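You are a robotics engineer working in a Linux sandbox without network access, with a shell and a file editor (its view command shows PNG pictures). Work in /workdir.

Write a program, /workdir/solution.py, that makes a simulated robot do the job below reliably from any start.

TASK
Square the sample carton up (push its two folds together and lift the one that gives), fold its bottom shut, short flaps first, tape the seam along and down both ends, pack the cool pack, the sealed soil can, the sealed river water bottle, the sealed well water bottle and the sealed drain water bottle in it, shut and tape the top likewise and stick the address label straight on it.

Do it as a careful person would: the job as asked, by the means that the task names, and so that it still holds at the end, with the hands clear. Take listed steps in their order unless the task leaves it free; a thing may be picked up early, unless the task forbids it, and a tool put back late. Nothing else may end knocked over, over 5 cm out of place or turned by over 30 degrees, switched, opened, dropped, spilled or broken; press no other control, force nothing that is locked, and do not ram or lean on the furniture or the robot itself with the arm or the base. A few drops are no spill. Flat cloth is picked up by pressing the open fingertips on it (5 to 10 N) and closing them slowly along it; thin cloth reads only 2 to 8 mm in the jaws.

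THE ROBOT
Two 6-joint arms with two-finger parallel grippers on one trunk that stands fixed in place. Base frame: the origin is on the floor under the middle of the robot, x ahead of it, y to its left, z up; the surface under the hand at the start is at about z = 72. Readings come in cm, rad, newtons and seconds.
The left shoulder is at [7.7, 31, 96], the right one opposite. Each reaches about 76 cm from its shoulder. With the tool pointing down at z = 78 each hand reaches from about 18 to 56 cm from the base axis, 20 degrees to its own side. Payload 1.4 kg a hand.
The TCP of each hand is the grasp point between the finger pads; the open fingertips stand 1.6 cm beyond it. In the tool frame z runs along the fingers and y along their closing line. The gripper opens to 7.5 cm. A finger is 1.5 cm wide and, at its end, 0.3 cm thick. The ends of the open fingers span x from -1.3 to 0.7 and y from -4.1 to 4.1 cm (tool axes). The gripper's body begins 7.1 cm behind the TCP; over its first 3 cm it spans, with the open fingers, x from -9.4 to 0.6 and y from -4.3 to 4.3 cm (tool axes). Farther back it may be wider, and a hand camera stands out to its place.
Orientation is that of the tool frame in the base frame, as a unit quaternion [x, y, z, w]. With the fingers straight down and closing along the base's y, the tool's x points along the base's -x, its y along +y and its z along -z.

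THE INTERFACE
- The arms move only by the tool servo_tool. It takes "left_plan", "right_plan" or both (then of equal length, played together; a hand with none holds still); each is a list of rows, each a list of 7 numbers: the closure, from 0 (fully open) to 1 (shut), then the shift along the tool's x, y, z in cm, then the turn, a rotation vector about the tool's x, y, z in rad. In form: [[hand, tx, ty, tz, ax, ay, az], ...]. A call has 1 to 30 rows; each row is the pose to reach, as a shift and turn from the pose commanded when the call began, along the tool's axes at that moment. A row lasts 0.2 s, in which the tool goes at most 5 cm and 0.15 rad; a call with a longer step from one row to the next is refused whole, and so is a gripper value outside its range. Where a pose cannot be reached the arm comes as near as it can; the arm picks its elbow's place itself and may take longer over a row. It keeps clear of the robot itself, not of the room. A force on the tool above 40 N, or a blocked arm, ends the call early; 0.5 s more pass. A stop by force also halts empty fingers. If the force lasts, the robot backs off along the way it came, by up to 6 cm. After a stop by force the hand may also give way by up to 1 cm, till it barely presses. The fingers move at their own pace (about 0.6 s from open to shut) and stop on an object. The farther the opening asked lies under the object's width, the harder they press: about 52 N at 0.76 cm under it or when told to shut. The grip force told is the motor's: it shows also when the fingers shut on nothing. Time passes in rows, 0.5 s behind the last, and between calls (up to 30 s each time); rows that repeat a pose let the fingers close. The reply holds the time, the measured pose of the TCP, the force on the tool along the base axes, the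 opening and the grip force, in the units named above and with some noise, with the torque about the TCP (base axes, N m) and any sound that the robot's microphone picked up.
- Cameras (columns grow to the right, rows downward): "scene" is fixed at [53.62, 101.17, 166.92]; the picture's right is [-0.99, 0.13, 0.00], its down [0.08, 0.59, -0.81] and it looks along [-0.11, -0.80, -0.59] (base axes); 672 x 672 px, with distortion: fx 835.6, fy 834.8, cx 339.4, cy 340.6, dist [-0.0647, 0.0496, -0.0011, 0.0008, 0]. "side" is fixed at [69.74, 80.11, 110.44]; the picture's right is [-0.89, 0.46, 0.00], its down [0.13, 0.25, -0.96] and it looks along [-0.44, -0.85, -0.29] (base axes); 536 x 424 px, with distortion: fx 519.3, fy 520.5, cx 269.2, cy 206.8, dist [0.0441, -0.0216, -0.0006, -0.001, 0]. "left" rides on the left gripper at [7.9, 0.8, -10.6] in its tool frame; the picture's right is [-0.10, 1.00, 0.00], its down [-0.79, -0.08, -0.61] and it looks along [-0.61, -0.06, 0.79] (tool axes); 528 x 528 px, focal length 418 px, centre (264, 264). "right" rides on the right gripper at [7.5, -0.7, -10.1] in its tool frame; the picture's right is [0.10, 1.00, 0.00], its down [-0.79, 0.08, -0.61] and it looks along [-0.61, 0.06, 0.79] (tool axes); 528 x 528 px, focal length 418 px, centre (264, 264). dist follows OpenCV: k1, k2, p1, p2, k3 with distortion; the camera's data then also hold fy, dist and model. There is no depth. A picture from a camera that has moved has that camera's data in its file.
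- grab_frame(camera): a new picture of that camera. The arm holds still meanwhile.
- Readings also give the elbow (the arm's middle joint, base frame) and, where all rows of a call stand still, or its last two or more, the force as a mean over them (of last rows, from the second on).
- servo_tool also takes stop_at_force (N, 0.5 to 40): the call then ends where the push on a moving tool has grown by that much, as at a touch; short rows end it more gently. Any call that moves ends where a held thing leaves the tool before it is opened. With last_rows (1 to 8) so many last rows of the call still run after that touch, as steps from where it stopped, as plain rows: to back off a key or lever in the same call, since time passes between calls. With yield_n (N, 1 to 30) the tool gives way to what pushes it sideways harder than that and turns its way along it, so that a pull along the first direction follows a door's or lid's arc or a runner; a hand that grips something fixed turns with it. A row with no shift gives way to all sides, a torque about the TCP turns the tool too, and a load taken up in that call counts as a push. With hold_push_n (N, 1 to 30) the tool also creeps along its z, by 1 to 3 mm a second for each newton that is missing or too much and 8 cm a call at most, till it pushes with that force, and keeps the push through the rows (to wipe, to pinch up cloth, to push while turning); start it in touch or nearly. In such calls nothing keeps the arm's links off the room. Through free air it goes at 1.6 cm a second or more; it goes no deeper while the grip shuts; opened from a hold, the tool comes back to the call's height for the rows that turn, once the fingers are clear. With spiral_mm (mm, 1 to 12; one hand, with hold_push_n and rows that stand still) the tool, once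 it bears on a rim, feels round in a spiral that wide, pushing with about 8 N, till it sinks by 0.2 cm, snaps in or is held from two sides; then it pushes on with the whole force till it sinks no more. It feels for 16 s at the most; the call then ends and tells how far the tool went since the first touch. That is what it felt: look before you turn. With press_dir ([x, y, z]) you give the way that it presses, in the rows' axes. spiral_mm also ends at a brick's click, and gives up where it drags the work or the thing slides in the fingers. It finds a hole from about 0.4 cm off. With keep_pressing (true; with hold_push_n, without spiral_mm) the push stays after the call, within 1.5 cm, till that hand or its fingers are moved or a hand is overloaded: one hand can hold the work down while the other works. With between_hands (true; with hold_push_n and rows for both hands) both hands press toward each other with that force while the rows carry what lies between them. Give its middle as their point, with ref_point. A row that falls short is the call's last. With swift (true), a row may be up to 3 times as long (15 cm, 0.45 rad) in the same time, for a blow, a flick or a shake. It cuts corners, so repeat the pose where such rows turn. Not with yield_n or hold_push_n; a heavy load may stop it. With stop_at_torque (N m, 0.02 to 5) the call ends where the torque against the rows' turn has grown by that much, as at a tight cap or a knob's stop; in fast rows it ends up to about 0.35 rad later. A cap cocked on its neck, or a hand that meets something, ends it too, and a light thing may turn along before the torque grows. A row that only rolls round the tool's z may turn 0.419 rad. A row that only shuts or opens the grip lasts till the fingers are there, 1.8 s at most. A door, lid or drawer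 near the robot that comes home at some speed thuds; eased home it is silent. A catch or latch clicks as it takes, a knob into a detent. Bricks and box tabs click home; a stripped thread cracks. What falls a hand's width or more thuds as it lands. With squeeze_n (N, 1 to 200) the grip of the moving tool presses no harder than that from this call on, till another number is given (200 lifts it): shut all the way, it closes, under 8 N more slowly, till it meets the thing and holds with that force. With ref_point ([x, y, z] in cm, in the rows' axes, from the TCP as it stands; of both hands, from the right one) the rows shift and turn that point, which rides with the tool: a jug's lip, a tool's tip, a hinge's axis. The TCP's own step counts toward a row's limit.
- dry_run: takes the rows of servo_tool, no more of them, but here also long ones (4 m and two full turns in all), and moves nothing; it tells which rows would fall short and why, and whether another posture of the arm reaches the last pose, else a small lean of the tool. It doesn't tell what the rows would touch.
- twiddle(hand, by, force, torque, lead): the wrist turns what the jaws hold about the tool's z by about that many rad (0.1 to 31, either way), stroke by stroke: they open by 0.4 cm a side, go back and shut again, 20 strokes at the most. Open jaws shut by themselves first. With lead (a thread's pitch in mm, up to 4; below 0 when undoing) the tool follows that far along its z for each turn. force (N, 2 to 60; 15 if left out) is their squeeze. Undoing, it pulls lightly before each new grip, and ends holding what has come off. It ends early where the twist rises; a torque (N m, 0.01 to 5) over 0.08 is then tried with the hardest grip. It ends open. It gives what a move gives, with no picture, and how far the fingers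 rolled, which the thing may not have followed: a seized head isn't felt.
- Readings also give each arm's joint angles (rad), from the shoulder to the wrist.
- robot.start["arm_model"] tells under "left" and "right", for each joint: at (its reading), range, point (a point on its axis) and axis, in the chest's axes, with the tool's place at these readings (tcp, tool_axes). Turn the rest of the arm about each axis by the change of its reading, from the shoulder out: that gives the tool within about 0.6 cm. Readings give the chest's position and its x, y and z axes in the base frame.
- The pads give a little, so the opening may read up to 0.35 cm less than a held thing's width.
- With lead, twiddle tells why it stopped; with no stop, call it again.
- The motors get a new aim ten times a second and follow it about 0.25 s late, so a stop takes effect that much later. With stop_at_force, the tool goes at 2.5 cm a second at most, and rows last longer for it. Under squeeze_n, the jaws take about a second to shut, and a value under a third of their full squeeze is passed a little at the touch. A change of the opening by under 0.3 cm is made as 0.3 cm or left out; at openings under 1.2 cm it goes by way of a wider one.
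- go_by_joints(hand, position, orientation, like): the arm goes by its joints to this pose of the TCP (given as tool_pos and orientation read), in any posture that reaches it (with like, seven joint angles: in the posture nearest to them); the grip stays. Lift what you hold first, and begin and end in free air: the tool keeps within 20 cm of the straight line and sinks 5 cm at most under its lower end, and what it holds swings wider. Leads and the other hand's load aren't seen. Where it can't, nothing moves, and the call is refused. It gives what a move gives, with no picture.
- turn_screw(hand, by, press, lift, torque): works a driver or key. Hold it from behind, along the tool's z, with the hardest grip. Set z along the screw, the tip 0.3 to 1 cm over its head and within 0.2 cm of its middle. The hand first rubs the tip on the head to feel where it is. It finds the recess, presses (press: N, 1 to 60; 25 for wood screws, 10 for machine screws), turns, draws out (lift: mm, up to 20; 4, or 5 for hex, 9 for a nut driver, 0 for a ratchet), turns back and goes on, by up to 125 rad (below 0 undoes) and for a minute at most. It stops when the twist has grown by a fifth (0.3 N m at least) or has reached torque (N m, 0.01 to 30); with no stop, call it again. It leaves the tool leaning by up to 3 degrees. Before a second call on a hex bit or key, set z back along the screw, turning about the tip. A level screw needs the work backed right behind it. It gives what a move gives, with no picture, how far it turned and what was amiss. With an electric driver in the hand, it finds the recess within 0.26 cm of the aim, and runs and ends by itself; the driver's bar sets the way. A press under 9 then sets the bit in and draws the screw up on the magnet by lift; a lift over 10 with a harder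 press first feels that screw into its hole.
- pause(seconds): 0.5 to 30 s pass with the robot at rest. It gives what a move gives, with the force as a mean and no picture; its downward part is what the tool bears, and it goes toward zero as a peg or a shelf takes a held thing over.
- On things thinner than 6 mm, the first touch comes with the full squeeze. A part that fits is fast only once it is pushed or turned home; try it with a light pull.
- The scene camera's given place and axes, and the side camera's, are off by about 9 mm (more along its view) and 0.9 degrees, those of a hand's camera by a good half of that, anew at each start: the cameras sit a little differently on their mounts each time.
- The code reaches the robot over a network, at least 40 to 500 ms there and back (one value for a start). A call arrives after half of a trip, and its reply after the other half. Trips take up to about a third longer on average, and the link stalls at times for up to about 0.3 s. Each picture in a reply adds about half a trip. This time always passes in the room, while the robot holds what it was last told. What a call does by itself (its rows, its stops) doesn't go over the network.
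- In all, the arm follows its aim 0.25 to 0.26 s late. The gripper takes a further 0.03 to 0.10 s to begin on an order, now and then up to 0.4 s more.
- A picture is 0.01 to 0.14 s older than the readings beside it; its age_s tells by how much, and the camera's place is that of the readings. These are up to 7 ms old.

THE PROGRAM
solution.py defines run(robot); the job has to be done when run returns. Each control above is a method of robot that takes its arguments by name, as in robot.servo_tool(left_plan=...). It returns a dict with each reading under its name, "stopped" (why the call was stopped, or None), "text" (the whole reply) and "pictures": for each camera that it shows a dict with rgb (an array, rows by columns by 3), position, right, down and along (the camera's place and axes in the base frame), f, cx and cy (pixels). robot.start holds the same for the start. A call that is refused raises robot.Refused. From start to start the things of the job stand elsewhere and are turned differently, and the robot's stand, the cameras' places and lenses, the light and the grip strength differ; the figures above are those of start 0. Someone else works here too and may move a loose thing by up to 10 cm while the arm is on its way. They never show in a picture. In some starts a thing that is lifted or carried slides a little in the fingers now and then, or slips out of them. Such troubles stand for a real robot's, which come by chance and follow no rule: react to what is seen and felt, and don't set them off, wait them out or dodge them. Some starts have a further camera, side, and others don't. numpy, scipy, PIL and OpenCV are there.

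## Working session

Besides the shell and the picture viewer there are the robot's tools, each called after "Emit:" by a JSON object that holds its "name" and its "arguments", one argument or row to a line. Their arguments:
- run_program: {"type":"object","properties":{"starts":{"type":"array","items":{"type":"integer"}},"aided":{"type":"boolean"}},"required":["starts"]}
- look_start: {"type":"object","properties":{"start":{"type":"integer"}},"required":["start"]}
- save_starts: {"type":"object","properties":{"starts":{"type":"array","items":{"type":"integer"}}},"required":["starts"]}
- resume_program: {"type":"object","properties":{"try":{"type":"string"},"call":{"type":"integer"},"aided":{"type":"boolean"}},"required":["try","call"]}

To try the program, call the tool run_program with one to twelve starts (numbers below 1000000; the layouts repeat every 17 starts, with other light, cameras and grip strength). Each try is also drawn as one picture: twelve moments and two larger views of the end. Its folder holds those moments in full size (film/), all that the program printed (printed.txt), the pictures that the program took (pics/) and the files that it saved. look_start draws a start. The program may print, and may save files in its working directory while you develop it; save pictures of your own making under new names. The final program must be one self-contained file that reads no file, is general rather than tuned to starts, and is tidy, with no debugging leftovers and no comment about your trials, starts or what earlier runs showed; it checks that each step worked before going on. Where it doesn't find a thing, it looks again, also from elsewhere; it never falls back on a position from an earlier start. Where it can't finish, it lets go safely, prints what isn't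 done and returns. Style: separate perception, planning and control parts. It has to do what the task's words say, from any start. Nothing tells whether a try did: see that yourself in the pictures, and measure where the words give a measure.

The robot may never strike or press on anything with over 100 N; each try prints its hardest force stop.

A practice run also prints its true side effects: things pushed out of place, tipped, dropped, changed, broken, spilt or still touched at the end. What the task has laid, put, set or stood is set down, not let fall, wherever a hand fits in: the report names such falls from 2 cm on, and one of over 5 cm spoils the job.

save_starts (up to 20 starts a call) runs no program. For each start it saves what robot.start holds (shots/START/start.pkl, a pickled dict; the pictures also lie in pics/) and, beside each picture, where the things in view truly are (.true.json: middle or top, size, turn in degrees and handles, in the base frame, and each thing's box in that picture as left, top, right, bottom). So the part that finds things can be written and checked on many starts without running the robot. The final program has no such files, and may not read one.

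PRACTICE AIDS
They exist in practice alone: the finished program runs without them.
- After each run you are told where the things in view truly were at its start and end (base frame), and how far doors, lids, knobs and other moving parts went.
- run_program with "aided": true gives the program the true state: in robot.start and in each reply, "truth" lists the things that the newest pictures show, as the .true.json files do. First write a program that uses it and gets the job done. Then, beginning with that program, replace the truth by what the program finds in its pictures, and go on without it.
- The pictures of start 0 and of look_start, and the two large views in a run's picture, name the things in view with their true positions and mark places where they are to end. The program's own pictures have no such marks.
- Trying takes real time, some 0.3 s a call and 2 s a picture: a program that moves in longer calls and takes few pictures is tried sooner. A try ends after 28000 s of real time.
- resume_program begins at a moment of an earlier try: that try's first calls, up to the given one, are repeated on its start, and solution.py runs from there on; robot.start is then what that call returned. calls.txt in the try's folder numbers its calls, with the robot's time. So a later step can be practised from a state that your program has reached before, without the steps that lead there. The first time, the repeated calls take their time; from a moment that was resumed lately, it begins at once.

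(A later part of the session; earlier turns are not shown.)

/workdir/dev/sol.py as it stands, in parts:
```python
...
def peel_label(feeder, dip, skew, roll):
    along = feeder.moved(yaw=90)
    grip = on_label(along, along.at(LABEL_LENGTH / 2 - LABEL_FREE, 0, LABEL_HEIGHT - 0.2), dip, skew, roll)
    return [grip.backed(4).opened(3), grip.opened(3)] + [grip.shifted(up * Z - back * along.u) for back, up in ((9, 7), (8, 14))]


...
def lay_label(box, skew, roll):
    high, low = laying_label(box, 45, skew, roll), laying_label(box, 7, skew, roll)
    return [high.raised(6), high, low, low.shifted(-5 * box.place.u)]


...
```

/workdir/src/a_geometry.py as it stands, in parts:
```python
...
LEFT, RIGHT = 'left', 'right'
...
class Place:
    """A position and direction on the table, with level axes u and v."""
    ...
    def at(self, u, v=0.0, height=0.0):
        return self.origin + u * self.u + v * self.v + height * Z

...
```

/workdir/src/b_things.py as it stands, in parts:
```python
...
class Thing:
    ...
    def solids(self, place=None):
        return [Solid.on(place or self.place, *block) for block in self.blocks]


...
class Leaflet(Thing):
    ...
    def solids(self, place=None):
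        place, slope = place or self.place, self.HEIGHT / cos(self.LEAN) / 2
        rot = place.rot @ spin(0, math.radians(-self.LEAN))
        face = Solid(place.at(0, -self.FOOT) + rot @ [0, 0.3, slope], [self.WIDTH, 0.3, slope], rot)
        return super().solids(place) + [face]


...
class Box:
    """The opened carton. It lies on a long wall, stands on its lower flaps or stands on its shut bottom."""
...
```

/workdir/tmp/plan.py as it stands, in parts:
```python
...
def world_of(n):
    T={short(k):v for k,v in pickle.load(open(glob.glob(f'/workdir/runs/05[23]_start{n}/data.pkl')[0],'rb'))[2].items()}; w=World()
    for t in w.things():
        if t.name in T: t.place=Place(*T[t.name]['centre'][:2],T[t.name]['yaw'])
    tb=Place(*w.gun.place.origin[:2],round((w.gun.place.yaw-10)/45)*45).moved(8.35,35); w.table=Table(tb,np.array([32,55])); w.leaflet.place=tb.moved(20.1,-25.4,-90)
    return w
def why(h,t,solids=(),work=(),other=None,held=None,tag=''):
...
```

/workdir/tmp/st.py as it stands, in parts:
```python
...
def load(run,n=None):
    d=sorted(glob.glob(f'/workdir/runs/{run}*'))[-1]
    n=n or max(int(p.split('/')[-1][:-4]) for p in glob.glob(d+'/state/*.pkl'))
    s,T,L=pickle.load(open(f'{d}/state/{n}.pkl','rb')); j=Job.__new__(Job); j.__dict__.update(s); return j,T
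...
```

```bash
cd /workdir/tmp; cat > l2.py <<'E'
from plan import *
Ws={}
for f in glob.glob('lay_*.pkl'): Ws.update({n:r[1] for n,r in pickle.load(open(f,'rb')).items()})
n=int(sys.argv[1])
w=world_of(n); w.items=[]; W=Ws.get(n,Place(42,-14,-60)); w.carton=box=Box(W,90,on_flaps=False,).at(angles=dict.fromkeys(SIDES,90.0))
print(W.numbers,w.feeder.place.numbers,box.top)
hold=tuple(map(float,sys.argv[2:4]))
for t in peel_label(w.feeder.place,28,*hold)+lay_label(box,*hold): why(LEFT,t,w.solids(box,w.feeder),box.solids()+w.feeder.solids(),tag=t.pos)
E
python3 l2.py 0 0 -90; sed -n '/^class Box/,/^def /p' ../src/b_things.py; cat ../src/a_geometry.py | sed -n '/^def aim/,/^def /p;/^class Target/,/^class /p'
```

```text
[ 42. -14. -60.] [  61.7   -6.6 -135. ] 10.5
    [55.4 -0.1 81.9] {'work0@[  8.2   0.  -12. ]': -0.3} [ 22.  51. 102. -33.  69.  78.]
    [57.9 -2.6 80.1] {'work0@[  8.2   0.  -12. ]': -1.5} [ 23.  59.  91. -30.  71.  79.]
    [51.5  3.7 87.1] {} [ 18.  35. 117. -32.  67.  77.]
    [52.2  3.  94.1] {} [ 19.  27. 111. -17.  67.  77.]
    [ 43.8 -10.   96.3] {} [37. 27. 99.  0. 71. 76.]
    [ 43.8 -10.   90.3] {'work0@[-0.3  0.5 -1.2]': -1.4} [ 37.  33. 105. -11.  71.  76.]
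    [42.4 -7.6 84.6] {'work0@[-0.3  0.5 -1.2]': -18.2} [ 35.  37. 115. -25.  70.  75.]
    [39.9 -3.2 84.6] {'work0@[-1.4 -0.3 -0.3]': -6.8} [ 32.  31. 127. -30.  67.  73.]
class Box:
    """The opened carton. It lies on a long wall, stands on its lower flaps or stands on its shut bottom."""

    name = 'carton'

    def __init__(self, place, shear, lying=False, on_flaps=True):
        self.place, self.shear, self.lying, self.on_flaps = place, shear, lying, on_flaps
        self.angles = dict.fromkeys(SIDES, 0.0)                     # of the upper flaps; 90 is shut

    @property
    def middle(self):
        """The height of the walls' middle."""
        return FLAT_SIDE if self.on_flaps else LONG_HINGE + BOARD / 2

    @property
    def top(self):
        """The height of the upper face when it is shut."""
        return self.middle + LONG_HINGE + BOARD / 2

    @property
    def numbers(self):
        return np.array([*self.place.numbers, self.shear, *self.angles.values()])

    def like(self, numbers):
        box = Box(Place(*numbers[:3]), numbers[3], self.lying, self.on_flaps)
        box.angles = dict(zip(SIDES, numbers[4:]))
        return box

    def at(self, place=None, shear=None, angles=None):
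        return self.like([*(place or self.place).numbers, shear or self.shear, *(angles or self.angles.values())])

    def upright(self):
        return Box(self.place, self.shear, on_flaps=False)

    def panels(self):
        """The walls, with the lower flaps, and the upper flaps."""
        a, b, panels = HALF_LENGTH * X, HALF_WIDTH * heading(self.shear), []
        for side, middle, along in zip(SIDES, (a, b, -a, -b), (b, -a, -b, a)):
            hinge, out, angle = LONG_HINGE if side % 180 else SHORT_HINGE, np.cross(unit(along), Z), self.angles[side]
            panels += [panel(middle, along, out, Z, -hinge - (FLAP if self.on_flaps else BOARD / 2), hinge),
                       panel(middle + hinge * Z, along - 0.35 * unit(along), cos(angle) * out + sin(angle) * Z,
                             cos(angle) * Z - sin(angle) * out, 0, FLAP)]
        if not self.on_flaps:
            panels.append(panel(-LONG_HINGE * Z, a, Z, Y, -HALF_WIDTH, HALF_WIDTH))
        rot = self.place.rot @ spin(0, math.pi / 2 * self.lying)
        centre = self.place.origin + (rot @ b + BOARD / 2 * Z if self.lying else self.middle * Z)
        return [Solid(centre + rot @ solid.centre, solid.half, rot @ solid.rot) for solid in panels]

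    def pieces(self):
        return [solid.centre + (CORNERS * solid.half) @ solid.rot.T for solid in self.panels()]

    def solids(self):
        corners = self.place.local(np.vstack(self.pieces()))
        return [Solid.on(self.place, *np.c_[corners.min(0), corners.max(0)])]

    def on_flap(self, side, angle, radius, along=0.0, proud=0.0):
        """A point on an upper flap at this angle, and the way that folds the flap further."""
        out = heading(self.place.yaw + side)
        half, hinge = (HALF_WIDTH, LONG_HINGE) if side % 180 else (HALF_LENGTH, SHORT_HINGE)
        push = -cos(angle) * out - sin(angle) * Z
        return (self.place.at(0, 0, self.middle + hinge) + half * out + along * np.cross(Z, out)
                + radius * (cos(angle) * Z - sin(angle) * out) - proud * push), push


def aim(head, dip, roll=0):
    """Tool orientation: fingers point to `head`, `dip` below level; unrolled, they close level."""
    return spin(2, np.radians(head)) @ spin(1, np.radians(90 + np.asarray(dip))) @ spin(2, np.radians(roll))


def grid(*axes):
class Target:
    """A pose of the TCP with the finger gap (None: as it is) and the wrench to exert there."""

    def __init__(self, pos, rot, gap=None, wrench=np.zeros(6)):
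        self.pos, self.rot, self.gap, self.wrench = np.array(pos, float), rot, gap, wrench

    @classmethod
    def tip(cls, point, rot, gap=None, offset=TIP):
        """The pose that brings a point of the tool, by default the fingertips, to `point`."""
        return cls(np.asarray(point, float) - rot @ offset, rot, gap)

    def point(self, offset=TIP):
        return self.pos + self.rot @ offset

    def shifted(self, shift):
        return Target(self.pos + shift, self.rot, self.gap, self.wrench)

    def raised(self, height):
        return self.shifted(height * Z)

    def backed(self, distance):
        return self.shifted(-distance * self.rot[:, 2])

    def opened(self, gap):
        return Target(self.pos, self.rot, gap, self.wrench)

    def slack(self):
        return Target(self.pos, self.rot, self.gap)

    def pushing(self, force, moment=ZERO, at=TIP):
        """The same pose, exerting `force` at a point of the tool and `moment` (N m)."""
        return Target(self.pos, self.rot, self.gap, np.r_[force, np.cross(self.rot @ at / 100, force) + moment])

    def carried(self, source, goal):
        """This pose after what it holds has gone from one place to another."""
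        change = goal.rot @ source.rot.T
        wrench = np.r_[change @ self.wrench[:3], change @ self.wrench[3:]]
        return Target(goal.world(source.local(self.pos)), change @ self.rot, self.gap, wrench)

    def toward(self, other, share):
        rot = self.rot @ from_rotvec(share * to_rotvec(self.rot.T @ other.rot))
        return Target(self.pos + share * (other.pos - self.pos), rot, self.gap + share * (other.gap - self.gap),
                      self.wrench + share * (other.wrench - self.wrench))
```

```bash
cd /workdir/tmp; sed -i 's/angles=dict.fromkeys(SIDES,90.0)/angles=[90.0]*4/' l1.py l2.py; python3 l2.py 0 0 -90; python3 l1.py
```

```text
[ 42. -14. -60.] [  61.7   -6.6 -135. ] 10.5
    [55.4 -0.1 81.9] {} [ 22.  51. 102. -33.  69.  78.]
    [57.9 -2.6 80.1] {'work0@[  8.2   0.  -12. ]': 1.3} [ 23.  59.  91. -30.  71.  79.]
    [51.5  3.7 87.1] {} [ 18.  35. 117. -32.  67.  77.]
    [52.2  3.  94.1] {} [ 19.  27. 111. -17.  67.  77.]
    [ 43.8 -10.   96.3] {} [37. 27. 99.  0. 71. 76.]
    [ 43.8 -10.   90.3] {} [ 37.  33. 105. -11.  71.  76.]
    [42.4 -7.6 84.6] {'work0@[-4.4  3.  -7.6]': 2.2} [ 35.  37. 115. -25.  70.  75.]
    [39.9 -3.2 84.6] {} [ 32.  31. 127. -30.  67.  73.]
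0 [ 42. -14. -60.] [  61.7   -6.6 -135. ] 28 (-15, -90) 3.2 ([(135, 50, 45)], array([3.6])) [9.]
1 [ 42. -18. -60.] [  50.     6.5 -146. ] 28 (0, -90) 3.7 ([(135, 50, 45)], array([3.5])) [9.]
2 [ 42. -14. -60.] [  67.8   -4.5 -141. ] 28 (0, -90) 3.7 ([(135, 50, 45)], array([3.5])) [9.]
3 [ 42. -14. -60.] [  56.8  -11.4 -133. ] 28 (-15, -90) 3.2 ([(135, 50, 45)], array([3.6])) [4.7]
4 [ 42. -14. -60.] [  69.2   -2.7 -128. ] 28 (0, -90) 3.7 ([(135, 50, 45)], array([3.5])) [9.]
5 [ 42. -18. -60.] [  61.1   -0.7 -171. ] 28 (15, -90) 3.8 ([(135, 50, 45)], array([3.5])) [9.]
6 [ 42. -14. -60.] [  77.9   -6.7 -158. ] 20 (15, 90) -1.0 ([(135, 50, 45)], array([3.5])) [9.]
7 [ 42. -10. -60.] [ 58.8  42.  -82. ] 28 (0, -90) 3.7 ([(135, 50, 45)], array([3.5])) [9.]
8 [ 42. -12. -60.] [  61.7   -6.6 -135. ] 28 (-15, -90) 3.2 ([(135, 50, 45)], array([3.6])) [9.]
9 [ 44. -16. -60.] [ 58.7  37.9 -81. ] 28 (0, -90) 3.7 ([(135, 50, 45)], array([3.5])) [9.]
10 [ 42. -10. -60.] [  65.    -4.2 -162. ] 28 (15, -90) 3.8 ([(135, 50, 45)], array([3.5])) [9.]
11 [ 42. -18. -60.] [  55.1    6.1 -159. ] 28 (15, -90) 3.4 ([(135, 50, 45)], array([3.5])) [9.]
12 [ 42. -10. -60.] [  69.5    0.9 -128. ] 28 (0, -90) 3.7 ([(135, 50, 45)], array([3.5])) [9.]
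13 [ 42. -18. -60.] [  62.9  -14.1 -115. ] 28 (-15, -90) 3.2 ([(135, 50, 45)], array([3.6])) [9.]
14 [ 42. -12. -60.] [  67.    -9.7 -141. ] 28 (0, -90) 3.7 ([(135, 50, 45)], array([3.5])) [9.]
15 [ 44. -16. -60.] [ 58.9  14.7 -91. ] 28 (0, -90) 3.7 ([(135, 50, 45)], array([3.5])) [9.]
16 [ 40. -22. -60.] [  58.2  -15.4 -120. ] 28 (-15, -90) 3.2 ([(135, 50, 45)], array([3.6])) [8.9]
```

```bash
cd /workdir; cat src/j_worker.py src/c_control.py
```

```text
# =====================================================================================================
# The job
# =====================================================================================================

OVERVIEWS = {LEFT: [((35, 42, 124), (45, 42)), ((42, 25, 124), (58, 18)), ((36, 14, 124), (38, -2))],
             RIGHT: [((20, -60, 117), (12, -54)), ((38, -38, 124), (45, -40)), ((34, -18, 122), (32, -18))]}


class Worker:
    """The robot with its senses and its map of the table: travelling, looking and finding."""

    def __init__(self, robot):
        self.hands = Hands(robot)
        self.eyes = Eyes(self.hands)
        self.world = World()
        self.arms = self.hands.arms
        self.work = None

    # ---- travelling

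    def travel(self, hand, goal, gap=None, without=()):
        """Take a hand round all obstacles to a target or a posture."""
        hands, arm, exact = self.hands, self.arms[hand], isinstance(goal, Target)
        if exact:
            gap = goal.gap
            goal, leeway = arm.solve(goal.pos, goal.rot)
            if leeway < 0:
                raise Setback('a pose is out of reach')
        now = hands.targets[hand]
        gap = now.gap if gap is None else gap
        solids, other, widest = self.world.solids(*without), hands.spheres(OTHER[hand]), max(gap, hands.gap(hand))
        route = plan_route(arm, arm.solve(now.pos, now.rot)[0], goal,
                           lambda q: room_left(arm, q, widest, solids, other=other, held=hands.loads[hand].spheres))
        hands.follow(hand, route, gap, 0.6 if hands.loads[hand].weight else 1.0)
        if exact:
            hands.settle(hand)

    def park(self, *hands):
        for hand in hands:
            if np.abs(self.hands.joints(hand) - PARKED).max() > 0.1:
                self.travel(hand, PARKED)

    def approach(self, **targets):
        """Bring hands to their targets; an arm that stands in the way is parked first."""
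        for hand, target in targets.items():
            arm = self.arms[hand]
            there = arm.spheres(arm.solve(target.pos, target.rot)[0], target.gap)
            if separation(there, WIDE_RADII, *self.hands.spheres(OTHER[hand])) < (8 if hand in list(targets)[:1] else 1):
                self.park(OTHER[hand])
            self.travel(hand, target)

    # ---- looking

    def overview(self, hand, eye, spot):
        """The easiest posture that puts a hand's camera at `eye`, looking at a spot on the table."""
        arm, (offset, tilt) = self.arms[hand], self.eyes.mount(hand)
        line = np.array([*spot, TABLE_Z]) - eye
        rot = aim(bearing(line), np.degrees(np.arcsin(-unit(line)[2])), np.arange(0, 360, 10)) @ spin(0, -0.1) @ tilt.T
        pos = eye - rot @ offset
        q = arm.solve(pos, rot)[0]
        return q[(np.minimum(ease(arm, pos, rot, FULL_GAP, []), 4) - 0.3 * np.abs(q[:, 5])).argmax()]

    def look_at(self, hand, points, distances=(25, 38), without=(), unlike=()):
        """A picture from a viewpoint that shows as many of the points as may be, away from earlier ones."""
        arm, points = self.arms[hand], np.atleast_2d(points)
        q, seen, eyes = sample_views(arm, self.eyes.mount(hand), points.mean(0, keepdims=True), distances,
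                                     self.world.solids(), self.hands.spheres(OTHER[hand]), 1500)
        if not len(q):
            return None
        x, y, _ = np.moveaxis(image_points(arm, self.eyes.mount(hand), q, points), -1, 0)
        seen = (np.abs(x) < 0.6) & (y > -0.6) & (y < np.where(np.abs(x) < 0.2, 0.3, -0.1))
        seen &= in_sight(eyes, points, self.world.solids(*without))
        score = (4 * seen.mean(1) + unit(eyes - points.mean(0))[:, 2]
                 - norm((q - self.hands.joints(hand)) * JOINT_SWEEP) / 80)
        for picture in unlike:
            score -= np.maximum(0, 1 - norm(eyes - picture.pos) / 20)
        self.travel(hand, q[score.argmax()], FULL_GAP)
        return self.eyes.take(hand)

    # ---- the first survey

    def survey(self):
        """Calibrate arms and cameras, and map the table."""
        world, pictures = self.world, []
        for views in zip(OVERVIEWS[LEFT], OVERVIEWS[RIGHT]):
            for hand, view in zip(HANDS, views):
                self.hands.follow(hand, [self.hands.joints(hand), self.overview(hand, *view)], FULL_GAP)
                pictures.append(self.eyes.take(hand))
        pictures.append(self.eyes.take('scene'))
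        singles = [Survey([picture], (40, 0), 65) for picture in pictures]
        for bottle in world.bottles:
            bottle.place = consensus(bottle, singles)
        world.carton.place = Survey(pictures, (35, -5), 65).search(world.carton, np.arange(-195, -14, 6))[0]
        landmarks = [thing for thing in (world.carton, *world.bottles) if thing.place is not None]
        sightings = self.sight_all(landmarks, pictures)
        calibrate(self.eyes, pictures, sightings)
        self.map_table(pictures)
        spots = np.vstack([world.carton.place.world(cuboid(FLAT_ENDS, (-FLAT_SIDE, FLAT_SIDE), (2,)))]
                          + [bottle.place.at(0, 0, 8.5) for bottle in world.bottles if bottle.place is not None])
        for hand in HANDS:
            self.park(OTHER[hand])
            for posture in calibration_views(self.arms[hand], self.eyes.mount(hand), spots, world.solids(),
                                             self.hands.spheres(OTHER[hand]), 6):
                self.travel(hand, posture)
                pictures.append(self.eyes.take(hand))
                sightings += self.sight_all(landmarks, pictures[-1:])
        self.park(RIGHT)
        pictures.append(self.eyes.take('scene'))
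        self.residual = calibrate(self.eyes, pictures, sightings + self.sight_all(landmarks, pictures[-1:]))
        for hand in HANDS:
            self.hands.adopt(hand)
        self.map_table(pictures)

    @staticmethod
    def sight_all(things, pictures):
        sightings = [(thing, picture, sight(thing, picture)) for thing in things for picture in pictures]
        return [sighting for sighting in sightings if sighting[2] is not None]

    def map_table(self, pictures):
        world, survey = self.world, Survey(pictures, (35, -5), 90)
        world.table = find_table(survey)
        facing = world.table.place.yaw - 90
        cells = np.dstack([survey.points, np.full(survey.points.shape[:2], TABLE_Z)])
        allowed = world.table.inset(cells) > 0
        turns = {world.leaflet: facing + np.arange(-12, 13, 4), world.carton: facing + np.arange(-90, 90, 5)}
        self.scores = {}
        for thing in [world.leaflet, world.carton, world.feeder, world.gun, *world.bottles, *world.items[:2]]:
            place, score = survey.search(thing, turns.get(thing), allowed)
            thing.place, quality = measure(thing, place, pictures)
            self.scores[thing.name] = score, quality
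            for solid in thing.solids():
                allowed &= solid.distance(cells) > 0

    # ---- finding things again

    def search_near(self, thing, pictures, reach=15, turns=36):
        """Where the pictures show a thing that may have been shifted a little, and how clearly."""
        survey = Survey(pictures, thing.place.origin, reach + thing.radius)
        cells = np.dstack([survey.points, np.full(survey.points.shape[:2], TABLE_Z)])
        allowed = norm(cells - thing.place.origin) < reach
        allowed &= clearance(cells[..., None, :] + Z / 2, 0.0, self.world.solids(thing, *self.world.items)) > 0
        return survey.search(thing, thing.place.yaw + np.arange(-turns, turns + 1, 4) if thing.period else None, allowed)

    def outline_points(self, thing):
        corners = np.vstack([solid.centre + (CORNERS * solid.half) @ solid.rot.T for solid in thing.solids()])
        return corners[corners[:, 2] > TABLE_Z + 0.5] + Z

    def views_of(self, thing, distances, hands=HANDS):
        """More and more pictures of a thing: yields all that were taken so far."""
        pictures = [self.eyes.take('scene')]
        for hand in sorted(hands, key=lambda hand: norm(self.arms[hand].base - thing.place.origin)) * 2:
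            picture = self.look_at(hand, self.outline_points(thing), distances, (thing,), pictures)
            if picture:
                pictures.append(picture)
                yield pictures

    def find(self, thing, hands=HANDS, turns=36):
        """Measure a thing anew, from more viewpoints as long as it doesn't show clearly."""
        for pictures in self.views_of(thing, (20 + thing.radius / 2, 32 + thing.radius / 2), hands):
            place, score = self.search_near(thing, pictures, turns=turns)
            place, quality = measure(thing, place, pictures)
            self.scores[thing.name] = score, quality
            if score > 0.45 and score + quality > 0.85:
                thing.place = place
                return
        raise Setback(f'the {thing.name} is not to be seen')

    def check_things(self):
        """A glance from the scene camera, to follow whatever has been moved."""
        world, pictures = self.world, [self.eyes.take('scene')]
        for thing in (world.gun, world.feeder, *world.items):
            points = thing.place.world(thing.pattern[0][0])
            shown = in_sight(pictures[0].pos[None], points, world.solids(thing))[0] & (pictures[0].classes_at(points) != HIDDEN)
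            if shown.mean() > 0.8 and self.search_near(thing, pictures, 2, 4)[1] < 0.3:
                place, score = self.search_near(thing, pictures)
                print('MOVED', thing.name, score, place.numbers - thing.place.numbers)
                if score > 0.5:
                    thing.place = place
                self.find(thing)

    def confirm(self, thing, *hands):
        """From where the hands wait: make sure that a thing is still in its place, and measure it once more."""
        pictures = [self.eyes.take(name) for name in ('scene', *hands)]
        (_, anywhere), (_, here) = self.search_near(thing, pictures, 12, 20), self.search_near(thing, pictures, 2, 4)
        self.scores[thing.name] = anywhere, here
        if anywhere > max(here + 0.15, 0.3):
            raise Setback(f'the {thing.name} is not where it was')
        return measure(thing, thing.place, pictures, 0.7)[0]

    def find_box(self, shear=6, flaps=10, hands=HANDS, or_else=()):
        """Measure the opened carton anew; its shear and its flaps may have changed by about so much."""
        world = self.world
        for pictures in self.views_of(world.carton, (36, 50), hands):
            box, quality = locate_box([world.carton, *or_else], pictures, [3, 3, 8, shear] + [flaps] * 4)
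            self.scores['box'] = quality, len(pictures)
            if quality > 0.55:
                world.carton = box
                return box
        raise Setback('the carton is not to be seen as expected')

    def confirm_box(self, *hands, flaps=0):
        """From where the hands wait: make sure that the carton is still in its place."""
        box = self.world.carton
        seen, _ = locate_box([box], [self.eyes.take(name) for name in ('scene', *hands)], [3, 3, 6, 0] + [flaps] * 4)
        self.scores['box'] = seen.numbers - box.numbers
        if seen.place.distance(box.place) > 1.8 or abs(seen.place.yaw - box.place.yaw) > 7:
            raise Setback('the carton is not where it was')
        return seen

# =====================================================================================================
# Control
# =====================================================================================================

CREEP = 0.25                             # cm in a row: slow enough to touch hard things gently


class Stopped(Setback):
    """The robot ended a move early."""


class Load:
    """What a hand holds: its weight, its centre and covering spheres, in the tool frame."""

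    def __init__(self, weight=0.0, centre=ZERO, spheres=np.zeros((0, 4))):
        self.weight, self.centre, self.spheres = weight, centre, spheres

    def wrench(self, rot):
        force = self.weight * Z + 0 * rot[..., 0]
        return np.concatenate([force, np.cross(rot @ self.centre / 100, force)], -1)


class Hands:
    """Moves both hands to true poses, allowing for the arms' offsets, softness and friction."""

    ROW_SHIFT, ROW_TURN, CALL_ROWS = 4.5, 0.14, 30

    def __init__(self, robot):
        self.robot, self.reading = robot, robot.start
        self.arms = {hand: Arm(hand) for hand in HANDS}
        self.loads = {hand: Load() for hand in HANDS}
        self.drag = {hand: np.zeros(6) for hand in HANDS}       # -1..1: which way each joint last moved
        self.droop = {hand: np.zeros(6) for hand in HANDS}      # how far the joints rest off their command
        self.command = {hand: self.read_pose(hand) for hand in HANDS}
        self.targets = {hand: Target(*self.command[hand], FULL_GAP) for hand in HANDS}
        self.sounds = ''

    def call(self, name, **arguments):
        try:
            reply = getattr(self.robot, name)(**arguments)
        except self.robot.Refused as refusal:
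            raise Setback(f'{name} was refused: {refusal}') from None
        if 'left_tool_pos' in reply:
            self.reading = reply
        self.sounds += reply['text']
        return reply

    # ---- readings

    def read_pose(self, hand):
        rot = Rotation.from_quat(self.reading[hand + '_orientation']).as_matrix()
        return np.array(self.reading[hand + '_tool_pos'], float), rot

    def read_joints(self, hand):
        return self.arms[hand].solve(*self.read_pose(hand))[0]

    def wrench(self, hand):
        target = self.targets[hand]
        return target.wrench + self.loads[hand].wrench(target.rot)

    def joints(self, hand):
        q = self.read_joints(hand)
        return q + self.arms[hand].bending(q, self.wrench(hand), self.drag[hand])

    def pose(self, hand):
        """Where the hand truly is."""
        return Target(*self.arms[hand].pose(self.joints(hand)), self.gap(hand))

    def gap(self, hand):
        return float(self.reading[hand + '_finger_gap'])

    def lag(self, hand, offset=TIP):
        """How far a point of the tool has stayed off its target."""
        return self.pose(hand).point(offset) - self.targets[hand].point(offset)

    def spheres(self, hand):
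        """Centres and radii that cover an arm and its load."""
        pose, held = self.pose(hand), self.loads[hand].spheres
        centres = self.arms[hand].spheres(self.joints(hand), self.gap(hand))
        return np.vstack([centres, pose.pos + held[:, :3] @ pose.rot.T]), np.r_[WIDE_RADII, held[:, 3]]

    def heard(self, word):
        return word in self.sounds

    # ---- moves

    def adopt(self, hand):
        """Take the present pose as the hand's target."""
        pose = self.pose(hand)
        self.targets[hand] = Target(pose.pos, pose.rot, self.targets[hand].gap)

    def move(self, speed=2.0, turn_rate=7.0, ramp=1.0, rest=1, options=None, **ways):
        """Go straight through each hand's way points, the hands in step.

        speed, turn_rate and ramp bound the cm, degrees and newtons of change in one row.
        """
        ways = {hand: way if isinstance(way, list) else [way] for hand, way in ways.items()}
        now = {hand: self.targets[hand] for hand in ways}
        paths = {hand: [] for hand in ways}
        for index in range(max(map(len, ways.values()))):
            ahead, rows = {}, 1
            for hand, way in ways.items():
                a, b = now[hand], way[min(index, len(way) - 1)]
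                ahead[hand] = b if b.gap is not None else b.opened(a.gap)
                rows = max(rows, norm(b.pos - a.pos) / speed, norm(b.wrench[:3] - a.wrench[:3]) / ramp,
                           math.degrees(norm(to_rotvec(a.rot.T @ b.rot))) / turn_rate)
            rows = math.ceil(rows - 1e-6)
            for hand in ways:
                paths[hand] += [now[hand].toward(ahead[hand], (row + 1) / rows) for row in range(rows)]
            now = ahead
        self.play({hand: path + path[-1:] * rest for hand, path in paths.items()}, options)

    def follow(self, hand, postures, gap, pace=1.0):
        """Go through postures, straight in joint space."""
        arm, path, self.droop[hand] = self.arms[hand], [], np.zeros(6)
        for a, b in zip(postures, postures[1:]):
            line = arm.pose(np.linspace(a, b, 8))[0]
            rows = math.ceil(max(np.abs(b - a).max() / 0.11, norm(np.diff(line, axis=0)).sum() / 3.5, 1) / pace)
            path += [Target(*arm.pose(a + (b - a) * min(1, row / rows)), gap) for row in range(1, rows + 2)]
        self.play({hand: path + path[-1:]})

    def grip(self, hand, gap, rest=2, **options):
        self.play({hand: [self.targets[hand].opened(gap)] * (1 + rest)}, options)

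    def bear_down(self, hand, force):
        """Press down where the hand is, but not so hard that the robot takes the arm's giving for a jam."""
        arm, target = self.arms[hand], self.targets[hand].slack()
        q = arm.solve(target.pos, target.rot)[0]
        give = norm(arm.pose(q + arm.torques(q, target.pushing(-Z).wrench) / STIFFNESS)[0] - target.pos)
        for share in (1, 0.85, 0.7):
            with suppress(Stopped):
                return self.move(**{hand: target.pushing(-share * min(force, 2.4 / max(0.01, give - 0.55)) * Z)})
        raise Setback('the hand cannot bear down')

    def relax(self, *hands):
        """Let the hands' push fade."""
        self.move(**{hand: self.targets[hand].slack() for hand in hands})

    def settle(self, *hands, within=0.5):
        """In free air: learn how far the joints rest off their targets and make up for it."""
        off = [hand for hand in hands if norm(self.lag(hand)) > within]
        for hand in off:
            target = self.targets[hand]
            error = self.arms[hand].solve(target.pos, target.rot)[0] - self.joints(hand)
            error[np.abs(error) < 0.004] = 0
            self.droop[hand] = np.clip(self.droop[hand] + 0.85 * error, -0.035, 0.035)
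            self.drag[hand] = np.where(error, np.sign(error), self.drag[hand])
        if off:
            self.move(**{hand: self.targets[hand] for hand in off})

    def skim(self, hand, start, way):
        """Go a level way in short steps, keeping the height closely, till something holds the hand back."""
        trim = 0.0
        for distance in np.arange(0, norm(way), 0.6):
            self.move(CREEP, **{hand: start.shifted(distance * unit(way) + trim * Z)})
            if self.lag(hand) @ unit(way) < -0.7:
                return
            trim -= 0.7 * (self.lag(hand)[2] + trim)
        raise Setback('nothing was felt')

    def commands(self, hand, path):
        """The poses to ask for so that the soft arm comes to the path's targets."""
        arm, path = self.arms[hand], [self.targets[hand]] + path
        rots = np.array([target.rot for target in path])
        q, leeway = arm.solve(np.array([target.pos for target in path]), rots)
        if leeway.min() < min(leeway[0], 0) - 0.15:
            raise Setback('a way is out of reach')
        wrench = np.array([target.wrench for target in path]) + self.loads[hand].wrench(rots)
        drags = [self.drag[hand]]
        for step in np.diff(q, axis=0):
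            drags.append(np.clip(drags[-1] + step / math.radians(0.4), -1, 1))
        self.drag[hand], drags = drags[-1], np.array(drags)
        q += arm.torques(q, wrench) / STIFFNESS + STICTION * drags + self.droop[hand] - arm.bending(q, wrench, drags)
        return list(zip(*arm.pose(np.clip(q[1:], JOINT_LOW + 0.01, JOINT_HIGH - 0.01))))

    def play(self, paths, options=None):
        """Send each hand's targets as rows; a row is split where its command would step too far."""
        wanted = {hand: self.commands(hand, path) for hand, path in paths.items()}
        now, rows = {hand: self.command[hand] for hand in paths}, []
        for index in range(len(next(iter(paths.values())))):
            steps = {hand: (wanted[hand][index][0] - pos, to_rotvec(rot.T @ wanted[hand][index][1]))
                     for hand, (pos, rot) in now.items()}
            parts = math.ceil(max(1, *(max(norm(shift) / self.ROW_SHIFT, norm(twist) / self.ROW_TURN)
                                       for shift, twist in steps.values())))
            for share in np.arange(1, parts + 1) / parts:
                rows.append({hand: (pos + share * steps[hand][0], rot @ from_rotvec(share * steps[hand][1]),
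                                    paths[hand][index]) for hand, (pos, rot) in now.items()})
            now = {hand: wanted[hand][index] for hand in paths}
        for first in range(0, len(rows), self.CALL_ROWS):
            self.send(rows[first:first + self.CALL_ROWS], options or {})

    def send(self, rows, options):
        plans = {}
        for hand in rows[0]:
            origin, axes = self.command[hand]
            plans[hand + '_plan'] = [
                [float(np.clip(1 - target.gap / FULL_GAP, 0, 1)), *((pos - origin) @ axes).tolist(),
                 *to_rotvec(axes.T @ rot).tolist()] for pos, rot, target in (row[hand] for row in rows)]
        reply = self.call('servo_tool', **plans, **options)
        for hand, (pos, rot, target) in rows[-1].items():
            self.command[hand], self.targets[hand] = (pos, rot), target
        trouble = reply['stopped'] or next((key for key in reply if 'out of reach' in key), None)
        if trouble:
            for hand in rows[-1]:
                self.command[hand] = self.read_pose(hand)
                self.adopt(hand)
            raise Stopped(trouble)
```

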